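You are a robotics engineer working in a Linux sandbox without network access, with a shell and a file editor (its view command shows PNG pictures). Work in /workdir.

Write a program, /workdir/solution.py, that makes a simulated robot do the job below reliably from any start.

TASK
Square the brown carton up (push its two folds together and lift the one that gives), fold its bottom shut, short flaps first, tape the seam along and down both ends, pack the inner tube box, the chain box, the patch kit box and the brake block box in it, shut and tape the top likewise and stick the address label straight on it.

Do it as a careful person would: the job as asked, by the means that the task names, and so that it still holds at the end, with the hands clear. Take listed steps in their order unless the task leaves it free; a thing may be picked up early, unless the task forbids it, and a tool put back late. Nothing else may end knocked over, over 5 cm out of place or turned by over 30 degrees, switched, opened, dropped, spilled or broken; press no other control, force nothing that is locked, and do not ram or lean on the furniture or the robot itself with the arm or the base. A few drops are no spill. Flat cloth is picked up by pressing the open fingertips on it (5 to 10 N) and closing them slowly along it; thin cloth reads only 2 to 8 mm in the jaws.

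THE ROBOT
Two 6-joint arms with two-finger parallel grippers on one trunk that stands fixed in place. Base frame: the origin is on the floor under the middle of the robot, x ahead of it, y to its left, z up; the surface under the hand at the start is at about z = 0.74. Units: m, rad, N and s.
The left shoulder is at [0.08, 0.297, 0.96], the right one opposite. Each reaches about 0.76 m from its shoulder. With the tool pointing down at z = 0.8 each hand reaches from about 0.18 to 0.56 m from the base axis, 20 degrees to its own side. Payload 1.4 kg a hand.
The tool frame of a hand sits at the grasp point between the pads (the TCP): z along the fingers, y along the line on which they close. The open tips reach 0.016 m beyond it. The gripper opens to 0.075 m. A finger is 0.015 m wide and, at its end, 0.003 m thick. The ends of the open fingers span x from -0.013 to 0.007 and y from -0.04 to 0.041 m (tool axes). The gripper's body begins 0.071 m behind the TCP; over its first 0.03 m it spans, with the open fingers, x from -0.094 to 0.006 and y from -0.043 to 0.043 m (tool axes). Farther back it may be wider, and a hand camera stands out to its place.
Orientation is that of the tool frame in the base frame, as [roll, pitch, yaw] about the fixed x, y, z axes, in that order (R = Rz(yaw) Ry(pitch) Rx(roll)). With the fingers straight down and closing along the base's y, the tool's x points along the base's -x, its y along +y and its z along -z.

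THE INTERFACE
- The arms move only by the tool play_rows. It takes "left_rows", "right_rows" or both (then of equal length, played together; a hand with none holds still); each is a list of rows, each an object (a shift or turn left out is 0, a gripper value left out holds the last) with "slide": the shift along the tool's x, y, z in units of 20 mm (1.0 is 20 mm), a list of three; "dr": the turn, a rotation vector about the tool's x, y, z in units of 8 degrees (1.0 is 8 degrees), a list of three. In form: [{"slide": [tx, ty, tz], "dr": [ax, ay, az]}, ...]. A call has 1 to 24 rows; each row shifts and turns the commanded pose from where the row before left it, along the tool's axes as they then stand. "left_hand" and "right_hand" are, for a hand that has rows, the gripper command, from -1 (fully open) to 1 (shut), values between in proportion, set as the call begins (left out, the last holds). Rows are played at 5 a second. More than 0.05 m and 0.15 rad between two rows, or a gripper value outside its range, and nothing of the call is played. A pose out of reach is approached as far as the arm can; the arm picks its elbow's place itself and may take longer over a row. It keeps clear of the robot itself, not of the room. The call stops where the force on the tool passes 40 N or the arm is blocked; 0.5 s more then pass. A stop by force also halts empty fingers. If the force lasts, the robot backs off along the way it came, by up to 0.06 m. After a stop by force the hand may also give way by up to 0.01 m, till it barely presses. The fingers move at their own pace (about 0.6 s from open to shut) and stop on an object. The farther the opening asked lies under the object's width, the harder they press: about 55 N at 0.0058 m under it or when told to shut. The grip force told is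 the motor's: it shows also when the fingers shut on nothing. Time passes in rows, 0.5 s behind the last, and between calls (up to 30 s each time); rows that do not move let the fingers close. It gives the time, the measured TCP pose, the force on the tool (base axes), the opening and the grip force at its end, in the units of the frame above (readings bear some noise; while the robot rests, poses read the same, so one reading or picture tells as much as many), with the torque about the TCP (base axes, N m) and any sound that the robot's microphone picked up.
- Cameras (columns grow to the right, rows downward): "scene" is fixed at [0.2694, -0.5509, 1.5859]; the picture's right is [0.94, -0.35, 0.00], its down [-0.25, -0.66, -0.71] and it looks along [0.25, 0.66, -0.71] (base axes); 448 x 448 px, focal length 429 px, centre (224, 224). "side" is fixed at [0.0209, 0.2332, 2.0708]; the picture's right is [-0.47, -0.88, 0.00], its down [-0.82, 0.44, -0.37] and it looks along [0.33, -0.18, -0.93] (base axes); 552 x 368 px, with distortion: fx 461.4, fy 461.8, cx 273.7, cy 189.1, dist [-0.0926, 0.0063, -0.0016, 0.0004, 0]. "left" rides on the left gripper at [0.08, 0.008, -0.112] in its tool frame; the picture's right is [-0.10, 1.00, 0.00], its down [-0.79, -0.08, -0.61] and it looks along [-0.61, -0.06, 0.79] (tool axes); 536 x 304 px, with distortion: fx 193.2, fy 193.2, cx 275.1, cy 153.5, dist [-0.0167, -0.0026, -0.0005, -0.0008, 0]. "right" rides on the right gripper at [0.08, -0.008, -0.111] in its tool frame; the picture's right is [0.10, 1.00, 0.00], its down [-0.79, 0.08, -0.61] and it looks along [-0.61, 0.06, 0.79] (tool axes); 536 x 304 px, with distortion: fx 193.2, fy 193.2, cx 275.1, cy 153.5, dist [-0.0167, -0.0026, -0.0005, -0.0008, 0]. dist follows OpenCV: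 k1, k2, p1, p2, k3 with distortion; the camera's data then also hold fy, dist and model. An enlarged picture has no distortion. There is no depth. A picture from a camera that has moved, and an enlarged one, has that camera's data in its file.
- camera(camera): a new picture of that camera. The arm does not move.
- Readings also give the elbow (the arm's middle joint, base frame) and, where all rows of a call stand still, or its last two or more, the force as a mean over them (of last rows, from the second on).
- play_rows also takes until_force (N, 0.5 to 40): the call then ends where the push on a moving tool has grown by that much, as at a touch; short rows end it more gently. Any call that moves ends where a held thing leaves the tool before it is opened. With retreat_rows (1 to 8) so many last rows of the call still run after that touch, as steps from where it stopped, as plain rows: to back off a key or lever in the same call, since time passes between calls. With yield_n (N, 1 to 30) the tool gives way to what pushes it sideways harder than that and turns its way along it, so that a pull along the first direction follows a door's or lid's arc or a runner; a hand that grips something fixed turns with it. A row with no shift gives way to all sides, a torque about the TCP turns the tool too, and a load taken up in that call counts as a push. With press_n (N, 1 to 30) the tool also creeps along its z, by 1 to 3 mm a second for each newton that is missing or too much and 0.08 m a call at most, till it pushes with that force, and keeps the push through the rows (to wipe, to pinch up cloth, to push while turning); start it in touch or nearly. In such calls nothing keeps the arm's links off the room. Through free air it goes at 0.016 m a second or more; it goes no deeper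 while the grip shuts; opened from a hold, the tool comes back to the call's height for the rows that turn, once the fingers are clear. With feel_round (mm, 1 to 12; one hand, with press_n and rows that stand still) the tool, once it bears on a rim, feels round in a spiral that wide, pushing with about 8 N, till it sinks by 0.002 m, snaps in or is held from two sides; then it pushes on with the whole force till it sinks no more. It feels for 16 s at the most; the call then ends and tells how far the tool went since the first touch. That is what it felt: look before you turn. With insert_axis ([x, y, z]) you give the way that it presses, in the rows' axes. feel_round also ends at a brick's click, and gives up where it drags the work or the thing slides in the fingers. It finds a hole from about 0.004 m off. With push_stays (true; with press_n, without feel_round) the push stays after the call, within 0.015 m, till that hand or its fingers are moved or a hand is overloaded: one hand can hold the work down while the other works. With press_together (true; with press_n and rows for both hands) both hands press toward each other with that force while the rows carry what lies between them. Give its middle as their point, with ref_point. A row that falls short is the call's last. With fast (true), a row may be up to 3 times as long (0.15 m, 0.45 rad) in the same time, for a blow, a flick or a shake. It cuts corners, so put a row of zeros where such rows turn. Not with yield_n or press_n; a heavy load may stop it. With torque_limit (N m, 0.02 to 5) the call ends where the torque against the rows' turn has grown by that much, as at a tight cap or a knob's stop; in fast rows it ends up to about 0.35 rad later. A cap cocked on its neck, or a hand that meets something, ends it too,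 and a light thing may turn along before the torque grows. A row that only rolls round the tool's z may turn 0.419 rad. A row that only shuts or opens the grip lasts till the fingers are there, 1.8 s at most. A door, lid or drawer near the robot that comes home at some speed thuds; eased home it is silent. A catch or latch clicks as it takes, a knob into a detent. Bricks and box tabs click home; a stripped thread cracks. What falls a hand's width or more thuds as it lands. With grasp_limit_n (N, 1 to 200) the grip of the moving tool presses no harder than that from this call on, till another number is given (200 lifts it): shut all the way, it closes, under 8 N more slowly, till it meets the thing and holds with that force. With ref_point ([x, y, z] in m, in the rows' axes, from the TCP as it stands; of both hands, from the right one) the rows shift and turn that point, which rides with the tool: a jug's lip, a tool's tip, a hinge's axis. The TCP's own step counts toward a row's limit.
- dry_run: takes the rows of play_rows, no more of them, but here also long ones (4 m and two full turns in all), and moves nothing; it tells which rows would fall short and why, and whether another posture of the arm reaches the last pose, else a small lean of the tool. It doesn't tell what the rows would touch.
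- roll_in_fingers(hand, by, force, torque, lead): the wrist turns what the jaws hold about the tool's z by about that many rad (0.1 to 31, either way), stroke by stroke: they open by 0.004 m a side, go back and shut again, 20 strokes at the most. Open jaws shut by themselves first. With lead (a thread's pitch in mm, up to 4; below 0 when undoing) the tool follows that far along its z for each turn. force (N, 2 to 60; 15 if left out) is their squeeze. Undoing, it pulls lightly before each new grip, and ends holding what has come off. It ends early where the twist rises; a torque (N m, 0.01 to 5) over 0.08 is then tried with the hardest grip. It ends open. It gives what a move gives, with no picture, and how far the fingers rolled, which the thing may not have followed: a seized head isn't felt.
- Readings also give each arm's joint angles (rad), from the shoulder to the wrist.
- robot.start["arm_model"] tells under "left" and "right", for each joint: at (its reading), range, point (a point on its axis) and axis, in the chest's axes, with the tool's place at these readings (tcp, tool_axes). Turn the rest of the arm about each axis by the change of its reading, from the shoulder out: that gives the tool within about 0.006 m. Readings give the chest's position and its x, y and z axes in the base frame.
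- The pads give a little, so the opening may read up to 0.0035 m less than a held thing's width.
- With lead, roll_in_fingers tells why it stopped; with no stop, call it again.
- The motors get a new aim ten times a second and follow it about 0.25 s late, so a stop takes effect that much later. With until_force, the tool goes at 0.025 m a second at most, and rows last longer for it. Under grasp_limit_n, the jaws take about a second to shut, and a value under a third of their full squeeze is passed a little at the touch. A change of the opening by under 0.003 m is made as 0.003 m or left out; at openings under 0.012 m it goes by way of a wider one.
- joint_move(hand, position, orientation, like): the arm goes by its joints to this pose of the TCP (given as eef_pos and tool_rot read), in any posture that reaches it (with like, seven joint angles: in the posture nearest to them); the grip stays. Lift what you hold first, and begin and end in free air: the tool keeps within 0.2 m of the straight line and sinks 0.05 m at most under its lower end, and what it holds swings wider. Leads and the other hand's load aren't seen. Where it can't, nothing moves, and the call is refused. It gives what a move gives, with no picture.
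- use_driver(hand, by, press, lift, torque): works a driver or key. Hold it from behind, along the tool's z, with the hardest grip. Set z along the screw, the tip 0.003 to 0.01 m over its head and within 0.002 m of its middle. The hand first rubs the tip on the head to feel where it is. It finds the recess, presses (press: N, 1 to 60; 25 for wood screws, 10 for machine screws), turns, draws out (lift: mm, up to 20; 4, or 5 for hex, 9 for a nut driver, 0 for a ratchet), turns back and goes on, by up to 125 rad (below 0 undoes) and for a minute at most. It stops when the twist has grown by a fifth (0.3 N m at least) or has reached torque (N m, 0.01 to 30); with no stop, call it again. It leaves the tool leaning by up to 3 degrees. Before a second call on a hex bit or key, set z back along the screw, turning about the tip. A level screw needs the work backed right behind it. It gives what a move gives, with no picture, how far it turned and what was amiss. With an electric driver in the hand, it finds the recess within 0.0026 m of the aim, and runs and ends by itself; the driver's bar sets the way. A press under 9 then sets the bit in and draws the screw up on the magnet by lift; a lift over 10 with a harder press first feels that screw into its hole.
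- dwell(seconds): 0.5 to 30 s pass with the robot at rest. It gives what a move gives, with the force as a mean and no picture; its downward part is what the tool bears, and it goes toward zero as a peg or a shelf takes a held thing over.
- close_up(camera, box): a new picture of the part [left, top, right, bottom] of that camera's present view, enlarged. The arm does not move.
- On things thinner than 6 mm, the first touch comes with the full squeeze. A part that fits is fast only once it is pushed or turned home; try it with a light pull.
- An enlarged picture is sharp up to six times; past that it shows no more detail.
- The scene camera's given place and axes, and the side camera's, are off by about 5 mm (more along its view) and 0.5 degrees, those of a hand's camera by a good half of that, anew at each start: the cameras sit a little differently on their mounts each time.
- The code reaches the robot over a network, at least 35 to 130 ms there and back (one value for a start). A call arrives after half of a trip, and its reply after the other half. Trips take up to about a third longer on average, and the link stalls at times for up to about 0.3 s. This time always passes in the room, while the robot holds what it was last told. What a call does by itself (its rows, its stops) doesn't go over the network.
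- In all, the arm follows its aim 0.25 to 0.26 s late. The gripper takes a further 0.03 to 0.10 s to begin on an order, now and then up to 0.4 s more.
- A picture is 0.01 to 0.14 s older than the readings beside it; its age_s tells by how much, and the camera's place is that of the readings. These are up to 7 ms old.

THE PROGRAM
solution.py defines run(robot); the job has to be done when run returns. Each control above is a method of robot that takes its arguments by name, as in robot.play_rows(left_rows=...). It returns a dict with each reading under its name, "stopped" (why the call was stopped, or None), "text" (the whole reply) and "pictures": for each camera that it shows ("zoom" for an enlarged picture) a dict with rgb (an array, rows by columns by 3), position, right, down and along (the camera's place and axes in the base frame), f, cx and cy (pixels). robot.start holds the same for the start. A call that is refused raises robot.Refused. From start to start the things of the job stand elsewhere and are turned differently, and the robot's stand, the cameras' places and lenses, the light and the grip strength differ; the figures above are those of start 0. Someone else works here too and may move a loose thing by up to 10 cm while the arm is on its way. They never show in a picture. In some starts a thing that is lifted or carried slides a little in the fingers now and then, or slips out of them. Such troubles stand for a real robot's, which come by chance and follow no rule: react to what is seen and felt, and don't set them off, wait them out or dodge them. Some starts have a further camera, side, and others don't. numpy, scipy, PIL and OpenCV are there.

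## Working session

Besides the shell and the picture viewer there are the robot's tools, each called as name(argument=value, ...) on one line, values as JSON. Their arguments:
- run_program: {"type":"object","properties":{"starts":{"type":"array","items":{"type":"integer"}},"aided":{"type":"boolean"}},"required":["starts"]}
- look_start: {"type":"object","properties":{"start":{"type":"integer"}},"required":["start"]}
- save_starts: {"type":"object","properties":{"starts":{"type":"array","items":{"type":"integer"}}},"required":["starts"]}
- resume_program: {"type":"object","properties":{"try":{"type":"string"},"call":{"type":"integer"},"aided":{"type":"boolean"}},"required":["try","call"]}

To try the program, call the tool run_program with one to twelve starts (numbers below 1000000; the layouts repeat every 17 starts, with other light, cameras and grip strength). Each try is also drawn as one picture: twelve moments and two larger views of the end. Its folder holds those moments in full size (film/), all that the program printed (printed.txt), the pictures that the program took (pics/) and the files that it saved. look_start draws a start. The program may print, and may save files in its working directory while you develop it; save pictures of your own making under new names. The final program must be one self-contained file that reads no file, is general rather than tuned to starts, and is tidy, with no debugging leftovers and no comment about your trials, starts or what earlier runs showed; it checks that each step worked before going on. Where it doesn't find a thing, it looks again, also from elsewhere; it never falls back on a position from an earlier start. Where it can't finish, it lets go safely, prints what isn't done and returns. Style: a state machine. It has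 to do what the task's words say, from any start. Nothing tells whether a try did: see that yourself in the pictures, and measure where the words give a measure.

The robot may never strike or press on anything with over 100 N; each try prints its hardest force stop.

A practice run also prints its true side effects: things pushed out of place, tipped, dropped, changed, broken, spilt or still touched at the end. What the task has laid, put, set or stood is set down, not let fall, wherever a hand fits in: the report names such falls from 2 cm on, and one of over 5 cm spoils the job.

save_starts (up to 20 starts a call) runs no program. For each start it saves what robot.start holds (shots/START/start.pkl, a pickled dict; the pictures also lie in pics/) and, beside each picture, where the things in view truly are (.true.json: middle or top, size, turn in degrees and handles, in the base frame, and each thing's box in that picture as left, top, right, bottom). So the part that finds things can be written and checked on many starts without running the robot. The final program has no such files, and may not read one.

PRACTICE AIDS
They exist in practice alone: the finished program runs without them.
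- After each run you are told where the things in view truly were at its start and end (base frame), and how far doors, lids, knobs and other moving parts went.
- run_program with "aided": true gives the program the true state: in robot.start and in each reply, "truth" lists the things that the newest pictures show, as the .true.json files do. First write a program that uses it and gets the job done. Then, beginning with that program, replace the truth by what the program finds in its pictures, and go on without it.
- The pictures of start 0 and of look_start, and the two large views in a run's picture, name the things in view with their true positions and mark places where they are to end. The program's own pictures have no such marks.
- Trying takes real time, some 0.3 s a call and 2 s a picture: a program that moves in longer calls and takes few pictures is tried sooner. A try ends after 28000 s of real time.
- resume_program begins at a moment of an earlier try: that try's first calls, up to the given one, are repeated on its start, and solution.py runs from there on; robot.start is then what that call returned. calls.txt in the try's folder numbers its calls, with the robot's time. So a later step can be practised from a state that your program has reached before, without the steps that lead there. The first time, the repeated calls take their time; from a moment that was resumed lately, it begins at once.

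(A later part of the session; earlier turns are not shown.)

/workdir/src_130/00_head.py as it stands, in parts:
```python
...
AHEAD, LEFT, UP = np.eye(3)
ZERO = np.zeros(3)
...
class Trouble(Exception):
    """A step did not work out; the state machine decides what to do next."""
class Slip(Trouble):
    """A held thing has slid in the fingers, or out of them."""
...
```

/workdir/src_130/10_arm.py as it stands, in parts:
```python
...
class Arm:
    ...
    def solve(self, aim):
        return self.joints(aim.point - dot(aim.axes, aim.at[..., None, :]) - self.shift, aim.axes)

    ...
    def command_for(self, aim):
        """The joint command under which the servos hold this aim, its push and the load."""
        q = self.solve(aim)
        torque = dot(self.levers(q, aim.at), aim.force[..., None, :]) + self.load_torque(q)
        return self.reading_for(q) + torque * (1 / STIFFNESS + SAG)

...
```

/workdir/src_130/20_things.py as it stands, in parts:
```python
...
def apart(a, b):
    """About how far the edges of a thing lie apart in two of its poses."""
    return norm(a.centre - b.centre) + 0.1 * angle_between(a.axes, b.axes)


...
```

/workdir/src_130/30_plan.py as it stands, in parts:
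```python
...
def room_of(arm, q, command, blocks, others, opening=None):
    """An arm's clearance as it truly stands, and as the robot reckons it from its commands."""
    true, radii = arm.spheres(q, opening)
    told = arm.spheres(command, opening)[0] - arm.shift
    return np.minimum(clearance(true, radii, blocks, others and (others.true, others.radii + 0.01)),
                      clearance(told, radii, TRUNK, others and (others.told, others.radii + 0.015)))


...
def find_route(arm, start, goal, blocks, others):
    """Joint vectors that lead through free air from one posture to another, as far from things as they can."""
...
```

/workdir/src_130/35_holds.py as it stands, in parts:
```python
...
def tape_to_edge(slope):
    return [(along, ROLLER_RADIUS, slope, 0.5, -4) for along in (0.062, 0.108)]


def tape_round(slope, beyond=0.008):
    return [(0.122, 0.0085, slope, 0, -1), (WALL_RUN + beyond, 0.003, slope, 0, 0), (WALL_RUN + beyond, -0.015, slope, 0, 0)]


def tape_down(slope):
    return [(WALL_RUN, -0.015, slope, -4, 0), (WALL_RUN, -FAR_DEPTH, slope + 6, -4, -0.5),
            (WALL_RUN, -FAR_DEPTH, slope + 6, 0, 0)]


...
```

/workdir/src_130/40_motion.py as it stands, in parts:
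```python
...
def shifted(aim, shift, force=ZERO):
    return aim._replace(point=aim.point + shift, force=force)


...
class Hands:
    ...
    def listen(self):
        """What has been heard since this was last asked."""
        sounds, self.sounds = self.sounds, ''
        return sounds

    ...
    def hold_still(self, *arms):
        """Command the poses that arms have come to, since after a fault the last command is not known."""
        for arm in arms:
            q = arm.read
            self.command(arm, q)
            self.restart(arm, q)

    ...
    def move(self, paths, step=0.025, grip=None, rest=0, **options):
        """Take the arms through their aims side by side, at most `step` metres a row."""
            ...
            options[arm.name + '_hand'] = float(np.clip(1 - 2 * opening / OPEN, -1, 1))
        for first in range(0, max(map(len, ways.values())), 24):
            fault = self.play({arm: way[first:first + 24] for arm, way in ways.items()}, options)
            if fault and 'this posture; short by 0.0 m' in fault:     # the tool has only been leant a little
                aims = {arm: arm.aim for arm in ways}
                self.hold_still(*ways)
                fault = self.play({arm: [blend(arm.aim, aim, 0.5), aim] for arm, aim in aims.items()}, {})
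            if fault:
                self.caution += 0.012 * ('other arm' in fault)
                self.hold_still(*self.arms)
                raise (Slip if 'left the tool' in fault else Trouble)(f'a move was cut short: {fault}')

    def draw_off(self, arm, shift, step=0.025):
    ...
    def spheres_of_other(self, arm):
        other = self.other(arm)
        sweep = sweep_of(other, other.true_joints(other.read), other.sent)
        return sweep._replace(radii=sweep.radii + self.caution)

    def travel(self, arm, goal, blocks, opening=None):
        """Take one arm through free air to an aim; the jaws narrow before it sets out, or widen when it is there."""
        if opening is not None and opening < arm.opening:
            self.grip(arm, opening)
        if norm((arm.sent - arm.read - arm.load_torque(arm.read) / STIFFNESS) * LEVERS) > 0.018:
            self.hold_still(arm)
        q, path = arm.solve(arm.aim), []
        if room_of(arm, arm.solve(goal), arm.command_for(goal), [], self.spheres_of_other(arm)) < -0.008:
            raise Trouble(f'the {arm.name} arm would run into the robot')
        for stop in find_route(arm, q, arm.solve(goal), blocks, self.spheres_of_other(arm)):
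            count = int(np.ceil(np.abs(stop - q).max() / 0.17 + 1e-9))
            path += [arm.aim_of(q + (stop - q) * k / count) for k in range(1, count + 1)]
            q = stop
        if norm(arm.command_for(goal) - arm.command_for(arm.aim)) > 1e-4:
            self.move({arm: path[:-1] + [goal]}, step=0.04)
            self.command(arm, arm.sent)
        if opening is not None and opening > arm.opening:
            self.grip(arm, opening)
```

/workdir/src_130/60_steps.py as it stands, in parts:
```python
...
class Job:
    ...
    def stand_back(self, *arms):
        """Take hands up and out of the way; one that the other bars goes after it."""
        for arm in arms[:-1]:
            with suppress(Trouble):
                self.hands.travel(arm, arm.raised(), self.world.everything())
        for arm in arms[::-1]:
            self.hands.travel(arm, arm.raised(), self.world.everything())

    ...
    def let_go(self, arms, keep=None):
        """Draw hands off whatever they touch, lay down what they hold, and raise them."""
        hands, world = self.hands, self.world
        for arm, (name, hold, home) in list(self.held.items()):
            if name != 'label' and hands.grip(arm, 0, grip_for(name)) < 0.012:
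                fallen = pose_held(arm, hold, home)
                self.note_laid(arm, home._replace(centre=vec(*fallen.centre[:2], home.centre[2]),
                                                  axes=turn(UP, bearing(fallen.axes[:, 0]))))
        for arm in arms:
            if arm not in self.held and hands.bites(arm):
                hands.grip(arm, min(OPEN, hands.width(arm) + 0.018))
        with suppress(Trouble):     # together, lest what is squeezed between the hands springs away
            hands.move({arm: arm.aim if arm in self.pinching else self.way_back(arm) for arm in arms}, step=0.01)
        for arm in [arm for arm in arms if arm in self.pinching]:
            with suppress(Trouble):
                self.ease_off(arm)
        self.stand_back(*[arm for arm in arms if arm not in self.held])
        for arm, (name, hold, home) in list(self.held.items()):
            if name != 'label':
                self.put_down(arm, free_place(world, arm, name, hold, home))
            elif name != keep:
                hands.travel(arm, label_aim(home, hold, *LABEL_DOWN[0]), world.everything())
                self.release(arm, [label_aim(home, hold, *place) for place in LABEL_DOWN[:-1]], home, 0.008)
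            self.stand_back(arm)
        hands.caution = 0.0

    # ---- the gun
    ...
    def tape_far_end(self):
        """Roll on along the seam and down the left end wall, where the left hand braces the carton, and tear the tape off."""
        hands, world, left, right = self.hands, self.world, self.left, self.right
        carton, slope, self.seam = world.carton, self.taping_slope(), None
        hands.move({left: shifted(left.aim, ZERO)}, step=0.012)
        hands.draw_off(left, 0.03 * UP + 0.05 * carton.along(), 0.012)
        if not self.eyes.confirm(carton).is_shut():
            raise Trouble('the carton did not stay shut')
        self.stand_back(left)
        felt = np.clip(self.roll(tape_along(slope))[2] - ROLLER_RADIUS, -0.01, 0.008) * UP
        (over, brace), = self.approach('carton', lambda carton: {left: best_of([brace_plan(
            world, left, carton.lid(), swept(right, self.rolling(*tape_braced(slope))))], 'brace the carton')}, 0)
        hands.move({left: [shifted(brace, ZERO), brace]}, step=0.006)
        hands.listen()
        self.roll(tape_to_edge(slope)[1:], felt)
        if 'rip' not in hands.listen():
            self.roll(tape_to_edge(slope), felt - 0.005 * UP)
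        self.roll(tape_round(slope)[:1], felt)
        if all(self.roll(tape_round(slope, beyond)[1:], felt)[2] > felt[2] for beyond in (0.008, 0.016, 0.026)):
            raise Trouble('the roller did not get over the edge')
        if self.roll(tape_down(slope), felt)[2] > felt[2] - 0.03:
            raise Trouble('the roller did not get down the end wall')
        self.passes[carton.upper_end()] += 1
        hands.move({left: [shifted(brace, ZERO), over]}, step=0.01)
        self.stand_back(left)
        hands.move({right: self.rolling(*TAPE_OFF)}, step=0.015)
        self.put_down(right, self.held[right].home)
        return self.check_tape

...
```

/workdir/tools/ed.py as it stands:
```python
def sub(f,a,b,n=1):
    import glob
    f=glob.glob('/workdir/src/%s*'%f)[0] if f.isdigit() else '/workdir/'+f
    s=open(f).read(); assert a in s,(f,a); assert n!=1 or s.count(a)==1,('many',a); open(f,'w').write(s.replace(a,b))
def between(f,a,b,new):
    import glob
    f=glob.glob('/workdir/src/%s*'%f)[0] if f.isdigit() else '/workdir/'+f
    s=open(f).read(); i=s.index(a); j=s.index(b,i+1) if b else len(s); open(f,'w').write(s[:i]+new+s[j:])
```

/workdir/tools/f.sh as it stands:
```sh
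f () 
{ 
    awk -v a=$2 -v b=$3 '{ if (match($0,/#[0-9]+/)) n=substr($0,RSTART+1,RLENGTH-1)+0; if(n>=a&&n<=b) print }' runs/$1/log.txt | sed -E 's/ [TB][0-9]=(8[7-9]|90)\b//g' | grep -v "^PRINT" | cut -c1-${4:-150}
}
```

```bash
cd /workdir; sed -n 95,400p src/35_holds.py
```

```text
    def plan(there, spot):
        corner = 80 if apart(there, carton) else 106
        stopping = [fold_aim(left, carton, spot, corner, *moment) for moment in STOPPING]
        stopping += [fold_aim(left, there, spot, angle, 2, 0, 0.014) for angle in (corner, 95)]
        stopping += [fold_aim(left, there, spot, 106, 0, *gaps) for gaps in [(0.004, 0.014), (0.09, 0.08), (0.15, 0.17)]]
        pushing = [astride_aim(right, carton, spot, carton.corner, 0, 0.02, 0.03)]
        pushing += [astride_aim(right, carton, spot, angle, 0, 0, 0.003) for angle in np.linspace(carton.corner, 76, 6)]
        pushing += [astride_aim(right, there, spot, *moment) for moment in PAST_SQUARE]
        yielding = fold_aim(left, there, spot, 106, 0, 0.014, 0.003)    # as far as the wall may push the left hand back
        cost = way_cost(left, stopping + [yielding], world.clutter(), 0) + way_cost(right, pushing, world.clutter(), 0)
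        return ({left: stopping, right: pushing}, opened(there, 82)), cost + 600 * spot ** 2

    def rate(there):
        (ways, square), cost = cheapest(plan(there, spot) for spot in FOLD_SPOTS)
        if cost >= UNFIT or not world.has_room_for(opened(there, 135), 0):
            return None, UNFIT
        tip = tip_for(square, BOTTOM)
        return (ways, square), cost + min(carrying_cost(world, arms, square, square.at(WORK_SPOT, WORK_COURSE), tip), 20 * TIGHT) / 4

    return search([(slid_along(carton, -shift), 60 * shift) for shift in (0, 0.025, 0.05, 0.075, 0.1)], rate, 4)


def drag_plan(arm, point, start, goal, blocks, press, rise=0.0):
    """Shut fingertips that come down on a point of a thing, draw it to a goal and lift off."""
    way, down = carried(Aim(point, LEVEL), start, goal).point - point, -press * UP
    drag = down + 0.45 * press * way / max(norm(way), 0.005)
    moments = [(start, rise + 0.03, ZERO), (start, 0, ZERO), (start, 0, down)]
    moments += [(between(start, goal, part), 0, drag) for part in np.linspace(0, 1, 6)]
    moments += [(goal, 0, down / 2), (goal, 0, ZERO), (goal, rise + 0.05, ZERO)]
    return choose(arm, [Stage(shifted(carried(touch_aims(point, -UP, STEEP), start, pose), above * UP, force),
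                              blocks, 2 * (1 + STEEP[:, 2, 2])) for pose, above, force in moments], 0, rigid=True)


def tipping(carton, goal, tip):
    """The poses of a carton that is lifted a little, tipped about its long axis and set down at a goal."""
    poses = [carton.toward(goal, part) for part in np.linspace(0, 1, 10)]
    poses = [pose.tipped(tip * i / 9).resting(0.012) for i, pose in enumerate(poses)]
    return [carton] + poses + [poses[-1].resting(-0.002)]


def squeeze_plan(world, arm, poses):
    """Shut fingertips on a short wall, from before the touch through the carton's poses to after it.

    They hold best when they meet the wall at a slant, with the back of one finger toward it.
    """
    carton = poses[0]
    wall = carton.wall(carton.side_of(arm))
    inward, normal = unit(carton.centre - wall.centre) @ carton.axes, -wall.axes[:, 0] @ carton.axes
    lean, toward, roll = grid((56, 60), np.arange(0, 360, 5), np.arange(0, 360, 5))
    axes = axes_from(normal, UP) @ turn(UP, toward) @ turn(LEFT, lean) @ turn(UP, roll)
    axes = axes[np.abs(axes[:, :, 0] @ normal + 0.05) < 0.2]
    balance = np.average([block.centre for block in carton.blocks()], 0,
                         [block.half.prod() for block in carton.blocks()])
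    point = (wall.centre + BOARD / 2 * wall.axes[:, 0] + balance - 2 * carton.centre) @ carton.axes
    point += 0.02 * (normal - inward)   # toward the sharper corner, so that the squeeze squares the carton
    moments = [(carton, 0.025, 0), (carton, 0, 0)] + [(pose, 0, 8) for pose in poses]
    moments += [(poses[-1], 0, 0), (poses[-1], 0.025, 0)]
    return choose(arm, [Stage(placed(touch_aims(point - gap * inward, inward, axes, force), pose), world.around())
                        for pose, gap, force in moments], 0, rigid=True)


def carrying_cost(world, arms, carton, goal, tip):
    return sum(squeeze_plan(world, arm, tipping(carton, goal, tip))[1] for arm in arms)


def tip_for(carton, end):
    """By how much the carton has to be tipped, if it lies on a wall, to stand with this end up."""
    return 0 if carton.upper_end() else 90 * np.sign(np.cross(end * carton.axes[:, 2], UP) @ carton.along())


def short_flap_plan(world, arm, carton, side, others=None):
    """Shut fingertips that fold a short flap in and past level, keeping to their half of the carton."""
    end, out = carton.upper_end(), unit(carton.wall(side).centre - carton.centre)
    start, stages = carton.flaps[side, end], []
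    angles = [start - 20, *(start + (90 - start) * vec(0, 0.11, 0.22, 0.33, 0.5, 0.67, 0.83, 1))]
    angles += [102, 112 if end == BOTTOM else 105, 102]
    for angle in angles:
        bent = carton.changed(flaps={(k, end): max(angle, carton.flaps[k, end]) for k in SHORT_SIDES})
        bent = bent.squared() if angle > 25 else bent
        face, across, _ = bent.flap(side, end).axes.T
        point = carton.hinge(side, end) + FLAP_LEVER * (UP * np.cos(angle * DEG) - out * np.sin(angle * DEG))
        lean = np.arccos(np.clip(-ATTITUDES[:, :, 2] @ face, -1, 1)) / DEG
        axes = ATTITUDES[(lean < 70) & ((lean > 50) & (np.abs(ATTITUDES[:, :, 0] @ face) < 0.3) | (angle > 25))]
        blocks = world.around() + [bent.wall(k)._replace(margin=0.004) for k in range(4)]
        blocks += [bent.flap(k, end)._replace(margin=-0.01 if k == side or bent.flaps[k, end] > 80 else 0.004)
                   for k in range(4)]
        blocks.append(Block(carton.centre - 0.2 * out, axes_from(UP, out), vec(0.2, 0.25, 0.6), 0.008))
        aims = touch_aims(point + BOARD / 2 * face, -face, axes, np.clip(angle - start, 0, 20) / 5)
        # The fingertips keep to one line across the flap whichever of their corners leads, or they would drag it aside.
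        aside = np.outer(dot(across @ axes, aims.at - TIP_CORNERS.mean(0)), across)
        stages.append(Stage(shifted(aims, aside, aims.force), blocks, 0.3 * (-axes[:, :, 2] @ face) * (angle < 60)))
    way, cost = choose(arm, stages[:-1] + [stages[-1]._replace(others=others)], 0)
    # They first bear a little toward the corner that wants to close, so that the push keeps the carton square.
    sharp = -carton.wall(side).axes[:, 1]
    return [shifted(aim, (0.005 - (way[2].point - carton.hinge(side, end)) @ sharp) * sharp, aim.force) for aim in way], cost


def span_plan(world, arm, carton, away):
    """Open jaws that take the left short flap down and then hold both, clear of the long flap `away`."""
    side, end = carton.left_side(), carton.upper_end()
    out, stages = unit(carton.wall(side).centre - carton.centre), []
    axes, _ = jaws_along(out, np.arange(-50, 51, 5))
    for angle in (30, 50, 65, 80, 95):
        point = (carton.hinge(side, end) + 0.0725 * (UP * np.cos(angle * DEG) - out * np.sin(angle * DEG))
                 - 0.039 * out + BOARD / 2 * UP - 0.005 * carton.wall(away).axes[:, 0])
        blocks = world.around() + carton.blocks()[:4]
        blocks += [carton.flap(away, end, max(45 * (angle > 90), carton.flaps[away, end])), carton.flap(4 - away, end)]
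        stages.append(Stage(Aim(point, axes, touch_aims(point, -UP, axes).at * vec(1, 0, 1),
                                -UP * np.clip(angle - 60, 0, 30) / 6), blocks))
    return choose(arm, stages, OPEN, rigid=True)


def pinch_plan(world, arm, poses, side, others=None, leave=0.05):
    """Jaws that come down over a standing flap, go with it through the carton's poses and draw off it again."""
    flaps = [pose.flap(side, pose.upper_end()) for pose in poses]
    spot, lean, flip = grid(np.linspace(-1, 1, 7) * (flaps[0].half[1] - 0.012), np.arange(-80, 81, 5), (-1, 1))
    z = turn(AHEAD, lean) @ -UP
    axes, stages = axes_from(z, np.cross(AHEAD, z) * flip[:, None]), []
    for i, back in [(0, 0.05)] + [(i, 0) for i in range(len(poses))] + [(-1, leave)]:
        blocks = [block._replace(margin=-0.003) for block in poses[i].blocks()]
        blocks.append(flaps[i]._replace(half=flaps[i].half + back * AHEAD))
        stages.append(Stage(placed(Aim((0.018 + back) * UP + spot[:, None] * LEFT, axes), flaps[i]),
                            world.around() + blocks, 0, others))
    return choose(arm, stages, 0.014, rigid=True)


def bend_plan(world, arm, carton, side, angles, others, leave=0.05):
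    return pinch_plan(world, arm, [carton.bent([side], angle) for angle in angles], side, others, leave)


def truing_plan(world, arms, carton, goal):
    """Both hands on the short flaps of the standing tube, which they draw to a goal and a little past square."""
    poses = [carton.toward(goal, min(part, 1)).changed(corner=carton.corner + (92 - carton.corner) * part)
             for part in (0, 0.25, 0.5, 0.75, 1, 1.2, 1)]
    ways, total, others = {}, 0, None
    for arm in arms:
        ways[arm], cost = pinch_plan(world, arm, poses, carton.side_of(arm), others)
        total, others = total + cost, swept(arm, ways[arm][-2:], 0.034)
    return ways, total


def seam_plan(world, arm, carton, others, taping):
    """Jaws that bear on both long flaps across the seam and take them down; also their opening at each aim.

    They keep clear of the other arm, first as it holds a flap and then as it comes taping.
    """
    end, lid = carton.upper_end(), carton.lid()
    start = min(carton.flaps[side, end] for side in LONG_SIDES) - 3
    axes, cost = jaws_along(lid.axes[:, 1], np.arange(-50, 51, 5), (-5, 0, 5))
    cost = cost + 2 * np.maximum(axes[:, 2, 2] + 0.87, 0)
    moments = [(start, 0.05, 0)] + [(start + (68 - start) * part, 0, 5 * part) for part in (0, 0.35, 0.7, 1)]
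    stages, openings = [], []
    for angle, above, force in moments + [(80, 0, 5.5), (90, 0, 6)]:
        flaps = [carton.flap(side, end, max(angle, carton.flaps[side, end] - 3)) for side in LONG_SIDES]
        high, low = sorted((flap.centre + flap.axes @ vec(BOARD / 2, 0, 0.019) for flap in flaps), key=lambda p: -p[2])
        across = (low - high) @ lid.axes[:, 1]
        openings.append(min(OPEN, abs(across)))
        point = high + np.sign(across) * openings[-1] / 2 * lid.axes[:, 1] + SEAM_SPOT * lid.axes[:, 0] + above * UP
        push = -force * sum(flap.axes[:, 0] * (angle >= carton.flaps[side, end] - 3) for side, flap in zip(LONG_SIDES, flaps))
        stages.append(Stage(Aim(point, axes, touch_aims(point, -UP, axes).at * vec(1, 0, 1), push * vec(0.5, 0.5, 1)),
                            world.around() + carton.blocks()[:4], cost, taping if angle == 90 else others if angle < 70 else None))
    aims, cost = choose(arm, stages, OPEN, rigid=True)
    return (aims, openings), cost


def first_bend_plan(world, arm, carton, side, others):
    """The first long flap bent over the short ones, and then a little more."""
    angles = [*np.linspace(carton.flaps[side, carton.upper_end()], FIRST_BEND - 10, 5), FIRST_BEND]
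    return bend_plan(world, arm, carton, side, angles, others, 0)


def slip_off_plan(world, arm, carton, hold):
    """Loosened jaws that slide along the long flap that they held and off its end, swivelling as they must."""
    out, swivel = arm.side * carton.along(), np.arange(-40, 41, 10)
    way = (LENGTH / 2 + 0.055 - (hold.point - carton.centre) @ out) * out
    blocks = world.around() + [block._replace(margin=-0.006) for block in carton.blocks()]
    return choose(arm, [Stage(Aim(hold.point + part * way, turn(hold.axes[:, 1], min(1, 2 * part) * swivel) @ hold.axes),
                              blocks, np.abs(swivel) / 10) for part in np.linspace(0, 1, 9)[1:]], 0.022, rigid=True)


def second_bend_plan(world, arm, carton, side, others):
    """The second long flap bent as far as the first one leaves room for, and eased back."""
    start = carton.flaps[side, carton.upper_end()]
    return search([(angle, (68 - angle) / 2) for angle in (68, 63, 58)], lambda angle: bend_plan(
        world, arm, carton, side, [*np.linspace(start, angle, 5), SET * angle], others), 5)


def long_flaps_cost(world, left, right, carton, first, others=None):
    """The cost of the holds that shut the long flaps, with this one before the other."""
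    hold, cost = first_bend_plan(world, right, carton, first, others)
    holding, half_shut = swept(right, hold[-1:], 0.022), carton.bent(SHORT_SIDES, 88).bent([first], FIRST_BEND)
    if cost < UNFIT:
        cost += second_bend_plan(world, left, half_shut, 4 - first, holding)[1]
    return cost + seam_plan(world, left, half_shut.bent([4 - first], 30), holding, None)[1]


def shutting_cost(world, left, right, carton, first):
    """The cost of all the holds that shut the upper end, with this long flap before the other."""
    side, carton = carton.left_side(), carton.squared()
    span, cost = span_plan(world, left, carton, first)
    spanning = swept(left, span[-1:], OPEN)
    cost += long_flaps_cost(world, left, right, carton.bent(SHORT_SIDES, 92), first, spanning)
    if cost < UNFIT:
        cost += short_flap_plan(world, left, carton, side)[1]
        cost += short_flap_plan(world, right, carton, 2 - side, spanning)[1]
    return cost


def brace_plan(world, arm, lid, others):
    """Shut fingertips that press the carton to the table beside the seam."""
    index, along, across = grid(np.arange(len(STEEP)), (-0.06, -0.02, 0.02, 0.06), (-0.048, 0.048))
    point = lid.centre + np.c_[along, -across] @ lid.axes[:, :2].T
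    cost = 3 * np.abs(along - 0.02) + 2 * (1 + STEEP[index, 2, 2])
    return choose(arm, [Stage(touch_aims(point + above * UP, -UP, STEEP[index], force), world.around(), cost, others)
                        for above, force in ((0.025, 0), (0, 13))], 0, rigid=True)


def gun_hold(lean, flipped):
    """A hold on the gun's handle, in the gun's frame; flipped, the hand camera looks over the roll."""
    along = -0.06 if flipped else 0.001 * lean - 0.082
    return Aim(vec(along, HANDLE[1], -0.002), turn(LEFT, -lean) @ DOWN @ turn(UP, 180 * flipped))


def roller_aim(hold, lid, along, height, slope, ahead=0.0, up=0.0):
    """The gun's roller at a place in the seam's plane, with the gun sloping down to it from its handle."""
    axes = axes_from(LEFT, -vec(np.cos(slope * DEG), 0, np.sin(slope * DEG))) @ hold.axes
    return placed(Aim(vec(along, 0, height), axes, (ROLLER - hold.point) @ hold.axes, vec(ahead, 0, up)), lid)


# Places of the roller, as (along the seam, over the lid, slope of the gun, push along the seam, push upward).
WALL_RUN, WALL_DEPTH = LENGTH / 2 + BOARD + ROLLER_RADIUS, 0.045
FAR_DEPTH = 0.06    # the tape ends up to two centimetres behind the roller
TAPE_BEFORE = (-WALL_RUN - 0.02, -WALL_DEPTH, 79, 0, 0)
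TAPE_UP = [(-WALL_RUN, -WALL_DEPTH, 79, 0, 0), (-WALL_RUN, -WALL_DEPTH, 79, 4, 0), (-WALL_RUN, -0.02, 79, 4, 0)]
TAPE_CLIMB = [(-WALL_RUN + 0.8 * rise, rise - 0.003, 79, 2.5, 0) for rise in np.arange(0, 0.035, 0.006)]
TAPE_OVER = [(-0.108, ROLLER_RADIUS, 79, 1.5, -4), (-0.015, ROLLER_RADIUS, 92, 1, -4.5)]
TAPE_BACK = [(-0.015, 0.035, 92, 0, 0), (-WALL_RUN - 0.02, 0.035, 79, 0, 0)]
TAPE_OFF = [(WALL_RUN + 0.012, -0.05, 42, 0, 0), (WALL_RUN + 0.045, -0.02, 56, 0, 0), (WALL_RUN + 0.05, 0.045, 60, 0, 0)]


def tape_along(slope):
    return [(0.03, ROLLER_RADIUS, 70, 1, -4.5), (0.06, ROLLER_RADIUS, 45, 1, -4.5), (0.085, ROLLER_RADIUS, slope, 0.5, -4)]


def tape_to_edge(slope):
    return [(along, ROLLER_RADIUS, slope, 0.5, -4) for along in (0.062, 0.108)]


def tape_round(slope, beyond=0.008):
    return [(0.122, 0.0085, slope, 0, -1), (WALL_RUN + beyond, 0.003, slope, 0, 0), (WALL_RUN + beyond, -0.015, slope, 0, 0)]


def tape_down(slope):
    return [(WALL_RUN, -0.015, slope, -4, 0), (WALL_RUN, -FAR_DEPTH, slope + 6, -4, -0.5),
            (WALL_RUN, -FAR_DEPTH, slope + 6, 0, 0)]


def tape_braced(slope):
    """The places that the roller goes through while the left hand braces the carton."""
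    return tape_to_edge(slope) + tape_round(slope) + tape_down(slope)


def with_gun(arm, hold):
    loaded = copy(arm)
    loaded.load(hold, GUN_SPHERES, GUN_WEIGHT, ROLL)
    loaded.opening = 0.02
    return loaded


def taping_plan(world, left, right, lid, holds):
    """A hold on the gun and its slope at the far wall, low enough for the left arm to reach over it."""
    options, blocks = [], world.around()
    for hold in holds:
        loaded = with_gun(right, hold)
        start = way_cost(loaded, [roller_aim(hold, lid, *place) for place in [TAPE_BEFORE] + TAPE_UP + TAPE_CLIMB[:4] + TAPE_OVER], blocks)
        for slope in range(-10, 36, 5) if start < UNFIT else (20,):
            way = [roller_aim(hold, lid, *place) for place in tape_along(slope) + tape_braced(slope) + TAPE_OFF]
            options.append(((hold, slope, swept(loaded, way[3:-3])), start + way_cost(loaded, way, blocks) + 0.02 * abs(slope)))
    return search(options, lambda option: (option[:2], brace_plan(world, left, lid, option[2])[1]), 2.5)


TAPING_HOLDS = [gun_hold(lean, True) for lean in range(-12, 13, 3)]
GUN_HOLDS = [gun_hold(lean, False) for lean in (0, 10, 20, 30, 40)] + TAPING_HOLDS
GUN_JAWS = 0.055


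def grasp_costs(arm, holds, thing, blocks, opening):
    """The cost of each hold on a thing that lies on the table, with the way down to it."""
    return np.max([posture_costs(arm, Stage(shifted(placed(holds, thing), above * UP), blocks), opening)[1]
                   for above in (0, 0.07)], 0)


def gun_costs(world, arm, gun, holds):
    return grasp_costs(arm, stack(holds), gun, world.all_but('gun'), GUN_JAWS)


def gun_aside(world, arm, gun):
    """A place for the gun well to the right and across the arm, where it can be gripped the other way round."""
    here, options = gun_costs(world, arm, gun, GUN_HOLDS), []
    for distance, direction, across in zip(*grid(np.arange(0.33, 0.5, 0.03), range(-70, -10, 5), (70, 82, 94))):
        axes = turn(UP, direction + across)
        centre = arm.base + distance * heading(direction) - axes @ HANDLE
        place = gun._replace(centre=vec(*centre[:2], gun.centre[2]), axes=axes)
        centres, radii = place.centre + GUN_SPHERES[:, :3] @ axes.T, GUN_SPHERES[:, 3]
        if centres[:, 0].min() > world.table_edge + 0.02 and clearance(centres, radii, world.all_but('gun')) > 0.025:
            cost = np.min(here + gun_costs(world, arm, place, GUN_HOLDS)) + gun_costs(world, arm, place, TAPING_HOLDS).mean()
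```

```bash
cd /workdir; sed -n 1,94p src/35_holds.py; sed -n 400,560p src/35_holds.py; grep -n -A3 "^class Trouble\|^class Slip" src/00_head.py; cat exp/lab.py | head -60
```

```text
# ---------------------------------------------------------------- holds and pushes
# Each plan gives the aims of one hand through one piece of work, and their cost.

WORK_SPOT, WORK_COURSE = vec(0.385, -0.09), 88      # where both hands get best at the standing carton
FOLD_SPOTS = np.linspace(-0.03, 0.03, 5)
# The left fingertips' way, as (push, gap behind, gap above); they climb the rising wall so as not to catch on the table.
STOPPING = [(0, 0.02, 0.03), (0, 0.002, 0.004)] + [(2, 0, 0.004)] * 3 + [(2, -0.002, 0.009), (2, -0.003, 0.014)]
# The right jaws' way over the top and back, as (corner angle, push downward, gap behind, gap above).
PAST_SQUARE = [(85, 0, 0, 0.003), (95, 4), (106, 5), (116, 5), (126, 5), (137, 5),
               (126, 2), (114, 2), (102, 1), (90, 0, 0.003, 0.002), (84, 0, 0.02, 0.03)]
FEEL_FROM = 0.016   # from how far over its place a held thing is lowered by feel
ASTRIDE = 0.04      # the opening of the jaws that take the carton past square
FLAP_LEVER = 0.052  # how far from its hinge a short flap is pushed; alike on both sides, or the carton slides
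FIRST_BEND = 65     # how far the first long flap is bent by the jaws, degrees
SEAM_SPOT = 0.07    # where the left hand holds the seam, from its middle


def jaws_along(closing, leans, side_leans=(0,)):
    """Tool frames that close along a level direction and lean about it, with a cost for tipping sideways."""
    lean, side_lean, flip = grid(leans, side_leans, (-1, 1))
    z = turn(np.cross(UP, closing), side_lean) @ turn(closing, lean) @ -UP
    return axes_from(z, np.cross(closing, z) * flip[:, None]), 0.1 * np.abs(side_lean)


def flat_frame(carton):
    """On the table under the middle of the wall that the carton lies on, with x toward the left fold."""
    lowest = min((carton.wall(side).centre for side in LONG_SIDES), key=lambda centre: centre[2])
    return Block(vec(*lowest[:2], TABLE), axes_from(UP, carton.along()), ZERO)


def opened(carton, corner):
    """The lying carton at another corner angle, with the wall that it lies on left in place."""
    other = carton.changed(corner=corner)
    return other.changed(other.centre + flat_frame(carton).centre - flat_frame(other).centre).resting()


def sprung_back(carton):
    """The carton as it is likely to be once nothing holds it."""
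    if not carton.upper_end():
        return opened(carton, max(2, carton.corner - 60))
    end = carton.upper_end()
    free = LONG_SIDES if max(carton.flaps[side, end] for side in LONG_SIDES) > 60 else range(4)
    return carton.changed(flaps={(side, end): SET * carton.flaps[side, end] for side in free})


def tilted(carton, angle):
    """The flat carton lifted at its right fold as a whole."""
    fold = flat_frame(carton).centre + LENGTH / 2 * carton.along()
    tilt = turn(np.cross(UP, carton.along()), angle)
    return carton.changed(fold + tilt @ (carton.centre - fold), tilt @ carton.axes)


def fold_aim(arm, carton, spot, corner, squeeze=0.0, back=0.0, above=0.0):
    """Shut fingertips on this hand's fold of the carton, as it opens to a corner angle."""
    left_fold = vec(LENGTH / 2, 0, BOARD)
    right_fold = vec(-LENGTH / 2 - WIDTH * np.cos(corner * DEG), 0, BOARD + WIDTH * np.sin(corner * DEG))
    push, inward = squeeze * unit(left_fold - right_fold), -arm.side * AHEAD
    point, push, lean = (left_fold, -push[0] * AHEAD, 52 if corner > 93 else 35) if arm.side > 0 else (right_fold, push, 24)
    point = point - back * inward + above * UP + spot * LEFT
    axes = axes_from(inward * np.sin(lean * DEG) - UP * np.cos(lean * DEG), LEFT)
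    return placed(Aim(point, axes, touch_aims(point, inward, axes).at * vec(0, 1, 1), push), flat_frame(carton))


def astride_aim(arm, carton, spot, corner, press=0.0, back=0.0, above=0.0):
    """Open jaws astride the upper right fold: one fingertip on the top wall, the other behind the right wall."""
    depth = ASTRIDE * np.sin(24 * DEG) - BOARD
    inside = min(0.003, (depth * np.cos(corner * DEG) - BOARD) / np.sin(corner * DEG))
    aim = fold_aim(arm, carton, spot, corner, 0, back - inside, above - depth)
    return aim._replace(at=TIP - ASTRIDE / 2 * LEFT, force=-press * UP)


def slid_along(carton, way):
    return carton.changed(carton.centre + way * carton.along())


def fold_spot(world, arms, carton, creep=0.0):
    """Where along the folds of the flat carton the hands have most room, if it creeps so far to the left."""
    def cost(arm, pose, spot):
        way = [fold_aim(arm, pose, spot, *moment) for moment in ((2, 0, 0.012), (2, 20), (90, 3))]
        return way_cost(arm, way, world.clutter(), 0) + 300 * spot ** 2

    crept = slid_along(carton, creep)
    if not (world.has_room_for(carton, creep / 2) and world.has_room_for(opened(crept, 90), creep / 2)):
        return None, UNFIT
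    return cheapest((spot, cost(arms[0], crept, spot) + cost(arms[1], carton, spot)) for spot in FOLD_SPOTS)


def squaring_plan(world, arms, carton):
    """The left fingertips stop the opened carton while the right jaws raise it and take it past square.

    On the way they push it as far to the right as this and the carrying after it need; that pose is given too.
    """
    left, right = arms

            cost = np.min(here + gun_costs(world, arm, place, GUN_HOLDS)) + gun_costs(world, arm, place, TAPING_HOLDS).mean()
            options.append((place, cost + 60 * max(centres[:, 1].max() + 0.54, 0) + 3 * apart(place, gun)))
    return best_of(options or [(gun, 0)], 'lay the gun ready')


def box_holds(half):
    """Holds on a box, in its own frame, with the camera on either side."""
    lean, along, about = grid(np.arange(-40, 41, 4), np.linspace(-1, 1, 5) * (half[0] / 3 + 0.002), (0, 180))
    return Aim(np.outer(along, AHEAD) + (half[2] - 0.017) * UP, turn(UP, about) @ turn(LEFT, lean) @ DOWN, TIP)


def jaws_for(box):
    return min(OPEN, 2 * max(box.half[1:]) + 0.024)


def hold_costs(arm, box, blocks):
    """The cost of each hold on a box that lies on the table."""
    holds = box_holds(box.half)
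    return 40 * np.abs(holds.point[:, 0]) + grasp_costs(arm, holds, box, blocks, jaws_for(box))


def way_in(arm, laid, floor):
    """Aims that bring a held box from over the standing flaps down to where it is laid."""
    def at_height(height):
        return shifted(laid, (TABLE + height - laid.point[..., 2:]) * UP)

    return [shifted(at_height(0.225), 0.05 * arm.side * floor.axes[:, 0]), at_height(0.15), shifted(laid, FEEL_FROM * UP), laid]


def slot_costs(world, arm, carton, name, holds=None, brush=0.0):
    """For each hold on a box, the cost of laying it in its place, if the hand may brush the carton by so much."""
    slot, names, arm = world.slots[name], list(SLOTS), copy(arm)
    holds = holds or box_holds(slot.half)
    arm.unload()
    about = turn(UP, 180 * (holds.axes[:, 0, 0] * arm.side < 0))
    laid = placed(Aim(slot.centre + dot(about, holds.point[:, None]), about @ holds.axes, TIP), carton.floor())
    blocks = world.all_but('carton', *names) + [block._replace(margin=-brush) for block in carton.blocks()]
    blocks += [moved(world.slots[k], ORIGIN, carton.floor()) for k in names[:names.index(name)]]
    return 2 * np.max([posture_costs(arm, Stage(aims, blocks), 2 * slot.half[1] + 0.008)[1]
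                       for aims in way_in(arm, laid, carton.floor())], 0)


def packer_of(arms, name):
    """Between the standing flaps a hand fits only when it leans, so each hand packs the far half of the carton."""
    return arms[int(SLOTS[name].centre[0] > 0)]


def pack_plan(world, arms, name):
    """The arm and the hold to take a box with; and a better place on the table, if it cannot go straight in."""
    box, packer, blocks = world.things[name], packer_of(arms, name), [TABLE_TOP] + world.all_but(name)
    inside, here = slot_costs(world, packer, world.carton, name), {arm: hold_costs(arm, box, blocks) for arm in arms}
    options = [(packer, None, here[packer] + inside)]
    for x, y, course in zip(*grid(np.arange(0.24, 0.5, 0.04), np.arange(0.08, 0.34, 0.04), range(0, 180, 30))):
        pose = box._replace(centre=vec(x, y, box.centre[2]), axes=turn(UP, course))
        if options[0][2].min() > 10 and x > world.table_edge + 0.06 and clearance(corners_of(pose), 0, blocks[1:]) > 0.02:
            after = 6 + np.min(hold_costs(packer, pose, blocks) + inside)
            options += [(arm, way_round, after + here[arm] + hold_costs(arm, way_round, blocks))
                        for arm in arms if after + here[arm].min() < min(option[2].min() for option in options)
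                        for way_round in (pose, pose._replace(axes=turn(UP, course + 180)))]
    arm, place, costs = min(options, key=lambda option: option[2].min())
    return (arm, pick(box_holds(box.half), costs.argmin()), place), costs.min()


def fetch_plan(world, arms, arm, name):
    """An arm's way to draw a box over the table with the fingertips, toward where the jaws can take it; and that place."""
    box, blocks, options = world.things[name], world.all_but(name), []
    for distance, direction in zip(*grid((0.04, 0.07, 0.1, 0.14), range(0, 360, 20))):
        way = distance * heading(direction)
        goal = box._replace(centre=box.centre + way)
        gap = clearance(np.vstack([corners_of(box) + way * part for part in (0.4, 0.7, 1)]), 0, blocks)
        if goal.centre[0] > world.table_edge + 0.07:
            cost = hold_costs(arm, goal, blocks + [TABLE_TOP]).min() / 2 + 30 * norm(goal.centre - arm.base)
            options.append((goal, cost + 1000 * max(0.01 - gap, 0)))

    def rate(goal):
        behind = 0.007 * unit(box.centre - goal.centre)     # pressed farther ahead, the box would tip over
        way, cost = drag_plan(arm, box.centre + box.half[2] * UP + behind, box, goal, blocks, 3.5)
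        return (way, goal), cost

    (way, goal), cost = search(options, rate, 1)
    return (arm, way, goal), cost + (cost < UNFIT and min(pack_plan(world.changed(name, goal), arms, name)[1], TIGHT))


def free_place(world, arm, name, hold, home):
    """A free place on the table for a held thing, as near to where it came from as can be."""
    places = [home._replace(centre=home.centre + vec(x, y, 0)) for x, y in zip(*grid(*[np.arange(-0.12, 0.13, 0.04)] * 2))]
    return best_of([(place, 50 * apart(place, home) + UNFIT * (place.centre[0] < min(home.centre[0], world.table_edge + 0.07))
                     + way_cost(arm, [placed(hold, place), shifted(placed(hold, place), 0.07 * UP)], world.all_but()))
                    for place in places], f'put the {name} down')


# Places of the fingertips that hold the label, as (along the label, over it, how far the fingers point down).
LABEL_DOWN = [(0.027, 0.08, 25), (0.027, 0.055, 25), (0.012, 0.035, 28), (0.004, 0.018, 30), (0.002, 0.006, 33)]
LABEL_AWAY = [(0.002, 0.01, 33), (-0.033, 0.02, 33), (-0.1, 0.06, 33)]


def label_hold(slant):
    """A hold on the label's free end, in its own frame, with the fingers at a slant to its length."""
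    return Aim(np.multiply.outer(-0.041 - 0.00013 * np.abs(slant), AHEAD), axes_from(heading(slant), -LEFT), TIP)


def label_aim(label, hold, along, height, pitch):
    point = hold.point + np.multiply.outer(along, AHEAD) + np.multiply.outer(height, UP)
    return placed(Aim(point, turn(LEFT, pitch) @ hold.axes, TIP), label)


def label_place(carton):
    """The label in the middle of the nearer flap, with its long side along the seam."""
    return moved(Block(WIDTH / 4 * LEFT, turn(UP, 180), LABEL_HALF), ORIGIN, carton.lid())


def dab_plan(world, arm, label, along, others=None):
    """Shut fingertips that come down on a part of the label, press it and lift off."""
    point = label.centre + along * label.axes[:, 0]
    return choose(arm, [Stage(touch_aims(point + above * UP, -UP, STEEP, force), world.around(), 2 * (1 + STEEP[:, 2, 2]), others)
                        for above, force in ((0.03, 0), (0, 0), (0, 6), (0, 0), (0.03, 0))], 0, rigid=True)


def laying_plan(world, arms, carton, hold):
    """The way on which the left hand lays the label, with room for the right one to hold it down."""
    (left, right), label = map(copy, arms), label_place(carton)
    left.unload()
    way = [label_aim(label, hold, *place) for place in LABEL_DOWN + LABEL_AWAY]
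    blocks = world.around() + [block._replace(margin=-0.005) for block in carton.bent(range(4), 90).blocks()]
    return way, way_cost(left, way, blocks, 0) + dab_plan(world, right, label, 0.035, swept(left, way[4:5], 0))[1]


def peeling_plan(world, arms, carton):
    """A hold with which the label can also be laid, and the way that takes it off the feeder."""
    label, options = world.things['label'], []
    blocks = [TABLE_TOP, world.things['feeder']._replace(margin=-0.008)] + world.all_but('label', 'feeder', 'carton')
    pitch, rise = grid((10, 15, 20, 25, 30, 35), (27, 50, 75))
    for slant in range(-30, 31, 10):
        places = (-0.035, 0), (0, 0), (-0.11 * np.cos(rise * DEG), 0.11 * np.sin(rise * DEG))
        way, cost = choose(arms[0], [Stage(label_aim(label, label_hold(slant), *place, pitch), blocks + carton.blocks(),
                                           np.abs(pitch - 25) / 20 + rise / 100) for place in places], 0.02, rigid=True)
        options.append(((label_hold(slant), way), cost + abs(slant - 10) / 20))
    return search(options, lambda option: (option, laying_plan(world, arms, carton, option[0])[1]), 3)


def strain(steps):
    """What those of some steps cost together that are a tight fit or worse; each step is a function that gives its cost."""
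    total = 0
    for step in steps:
        cost = total < UNFIT and step()
        total += cost * (cost >= TIGHT)
    return total


def work_left(world, arms, carton, boxes, shut):
    """The steps that are left to do on the standing carton, where it stands."""
    (left, right), carton = arms, carton.squared().bent(range(4), 0)
    steps = [lambda name=name: slot_costs(world, packer_of(arms, name), carton, name).min() for name in boxes]
    if shut and 'label' in world.things:
        steps += [lambda: peeling_plan(world, arms, carton.bent(range(4), 90))[1]]
    if not shut:
        steps += [lambda: taping_plan(world, left, right, carton.lid(), TAPING_HOLDS)[1],
                  lambda: min(shutting_cost(world, left, right, carton, first) for first in LONG_SIDES)]
    return steps
24:class Trouble(Exception):
25-    """A step did not work out; the state machine decides what to do next."""
26-
27-
28:class Slip(Trouble):
29-    """A held thing has slid in the fingers, or out of them."""
30-
31-
exec(open('/workdir/exp/replay.py').read())
mock_eyes(); MOCK=True
def world_of(n):
    os.environ['LAY']=str(n); r=Rb(); r.start=pickle.load(open('/workdir/shots/%d/start.pkl'%(n%17),'rb')); H=Hands(r); W=World(); E=Eyes.__new__(Eyes); E.hands,E.world=H,W; H.travel=lambda *a:0; E.survey(); return H,W
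def standing(W,x=.395,y=-.08,u=86,shut=True):
    c=Carton(ZERO,np.eye(3),90,{(s,e):90*(e<0 or shut) for s in range(4) for e in(1,-1)}).resting().at(vec(x,y),u); W.things['carton']=c; return c
exec(open('/workdir/exp/why.py').read()); log=print
def job_at(path):
    d=load_state('/workdir/runs/'+path); J=Job.__new__(Job); J.__dict__.update(d['J']); J.hands,J.world=d['H'],d['W']; J.left,J.right=J.hands.arms; J.held={getattr(J,a):h for a,h in J.held.items()}; return J
```

```bash
cd /workdir/tools; python3 - <<'EOF'
from ed import *
sub('00','''class Slip(Trouble):
    """A held thing has slid in the fingers, or out of them."""
''','''class Slip(Trouble):
    """A held thing has slid in the fingers, or out of them."""


class Crowded(Trouble):
    """The robot has cut a move short to keep its arms apart."""
''')
sub('40','''                self.caution += 0.012 * ('other arm' in fault)
                self.hold_still(*self.arms)
                raise (Slip if 'left the tool' in fault else Trouble)(f'a move was cut short: {fault}')
''','''                kind = Crowded if 'other arm' in fault else Slip if 'left the tool' in fault else Trouble
                self.caution += 0.012 * (kind is Crowded)
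                self.hold_still(*self.arms)
                raise kind(f'a move was cut short: {fault}')
''')
sub('40','''    def travel(self, arm, goal, blocks, opening=None):''','''    def route(self, arm, goal, blocks):
        """The joint vectors that lead to an aim; added caution is given up where it leaves no way."""
        others = self.spheres_of_other(arm)
        with suppress(Trouble):
            if room_of(arm, arm.solve(goal), arm.command_for(goal), [], others) > -0.008:
                return find_route(arm, arm.solve(arm.aim), arm.solve(goal), blocks, others)
        if self.caution < 0.001:
            raise Trouble(f'the {arm.name} arm has no free way')
        self.caution -= 0.006
        return self.route(arm, goal, blocks)

    def travel(self, arm, goal, blocks, opening=None):''')
sub('40','''        if room_of(arm, arm.solve(goal), arm.command_for(goal), [], self.spheres_of_other(arm)) < -0.008:
            raise Trouble(f'the {arm.name} arm would run into the robot')
        for stop in find_route(arm, q, arm.solve(goal), blocks, self.spheres_of_other(arm)):
''','''        for stop in self.route(arm, goal, blocks):
''')
sub('60','''        self.stand_back(*[arm for arm in arms if arm not in self.held])
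        for arm, (name, hold, home) in list(self.held.items()):''','''        with suppress(Trouble):     # a hand that holds something may bar the other one
            self.stand_back(*[arm for arm in arms if arm not in self.held])
        for arm, (name, hold, home) in list(self.held.items()):''')
sub('60','''            self.stand_back(arm)
        hands.caution = 0.0
''','''        self.stand_back(*arms)
        hands.caution = 0.0
''')
sub('60','''        hands.move({left: [shifted(brace, ZERO), brace]}, step=0.006)
        hands.listen()
        self.roll(tape_to_edge(slope)[1:], felt)
        if 'rip' not in hands.listen():
            self.roll(tape_to_edge(slope), felt - 0.005 * UP)
        self.roll(tape_round(slope)[:1], felt)
        if all(self.roll(tape_round(slope, beyond)[1:], felt)[2] > felt[2] for beyond in (0.008, 0.016, 0.026)):
            raise Trouble('the roller did not get over the edge')
        if self.roll(tape_down(slope), felt)[2] > felt[2] - 0.03:
''','''
        def roll(places, shift=felt):
            """Roll with the carton braced; less hard if the robot finds its arms too close."""
            for part in (1, 0.7, 0.5, 0.3):
                with suppress(Crowded):
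                    if not left.aim.force.any():
                        hands.move({left: [shifted(brace, ZERO), shifted(brace, ZERO, part * brace.force)]}, step=0.006)
                    return self.roll(places, shift)
            raise Trouble('the arms have no room beside each other')

        hands.listen()
        roll(tape_to_edge(slope)[1:])
        if 'rip' not in hands.listen():
            roll(tape_to_edge(slope), felt - 0.005 * UP)
        roll(tape_round(slope)[:1])
        if all(roll(tape_round(slope, beyond)[1:])[2] > felt[2] for beyond in (0.008, 0.016, 0.026)):
            raise Trouble('the roller did not get over the edge')
        if roll(tape_down(slope))[2] > felt[2] - 0.03:
''')
EOF
cd /workdir; grep -n "caution" src/*.py; source tools/f.sh; grep -n "tape_far_end\|no posture" runs/130_start143/log.txt | head; f 130_start143 835 850 220
```

```text
src/40_motion.py:21:        self.caution = 0.0      # how much farther than usual the arms keep apart, after the robot has objected
src/40_motion.py:123:                self.caution += 0.012 * (kind is Crowded)
src/40_motion.py:180:        return sweep._replace(radii=sweep.radii + self.caution)
src/40_motion.py:183:        """The joint vectors that lead to an aim; added caution is given up where it leaves no way."""
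src/40_motion.py:188:        if self.caution < 0.001:
src/40_motion.py:190:        self.caution -= 0.006
src/60_steps.py:220:        hands.caution = 0.0
54:=== #335 tape_far_end t=548 cpu=81 
60:#352 tape_far_end carton 0.413 -0.095 0.871 u88 z-1.00 th88 B0=90 T1=8 B1=90 B2=90 B3=90 | off 3 sl 3.94/0.04 0s -5 +1 -1 yaw-0.1 th-0  
150:=== #817 tape_far_end t=1253 cpu=145 
155:#833 tape_far_end carton 0.415 -0.091 0.792 u86 z1.00 th88 T0=90 B0=90 T1=90 B1=90 T2=90 B2=90 T3=90 B3=90 | off 1 sl 3.71/0.06 0s -7 +1 +0 yaw+0.1 th+1  
164:PRINT tape_far_end: no posture serves to put the gun down
165:TROUBLE no posture serves to put the gun down #848 ['tape_far_end:2690', 'put_down:2258', 'best_of:649']
204:=== #1011 tape_far_end t=1596 cpu=167 
210:#1026 tape_far_end carton 0.415 -0.091 0.792 u86 z1.00 th88 T0=90 B0=90 T1=90 B1=90 T2=90 B2=90 T3=90 B3=90 | off 2 sl 3.41/0.05 0s -6 +1 +0 yaw-0.1 th+0  
   #835 None ['heard: rip']
   roll #835 [ 0.108  0.012 20.     0.5   -4.   ] [107.   9.  16.]
   roll #836 [ 0.122  0.008 20.     0.    -1.   ] [119.   9.  16.]
   roll #837 [ 0.134 -0.015 20.     0.     0.   ] [135.  11. -12.]
   #838 None ['heard: rip, snap, rip']
   roll #838 [ 0.126 -0.06  26.     0.     0.   ] [132.   8. -65.]
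   #842 None ['heard: snap']
#848 held gun slid [-59.   1.   9.] [-0.1 24.2 -1. ] -14 -5 +6 yaw+0.5 tilt-4.3 | +30 +18 -42 yaw-0.4 tilt+19.8 |
TROUBLE no posture serves to put the gun down #848 ['tape_far_end:2690', 'put_down:2258', 'best_of:649']
brace_plan left 7579 of 2: 1:arm* sph44/50 -7mm
brace_plan left 7580 of 2: 1:arm* sph44/50 -9mm
=== #848 take_stock t=1320 cpu=149 
```

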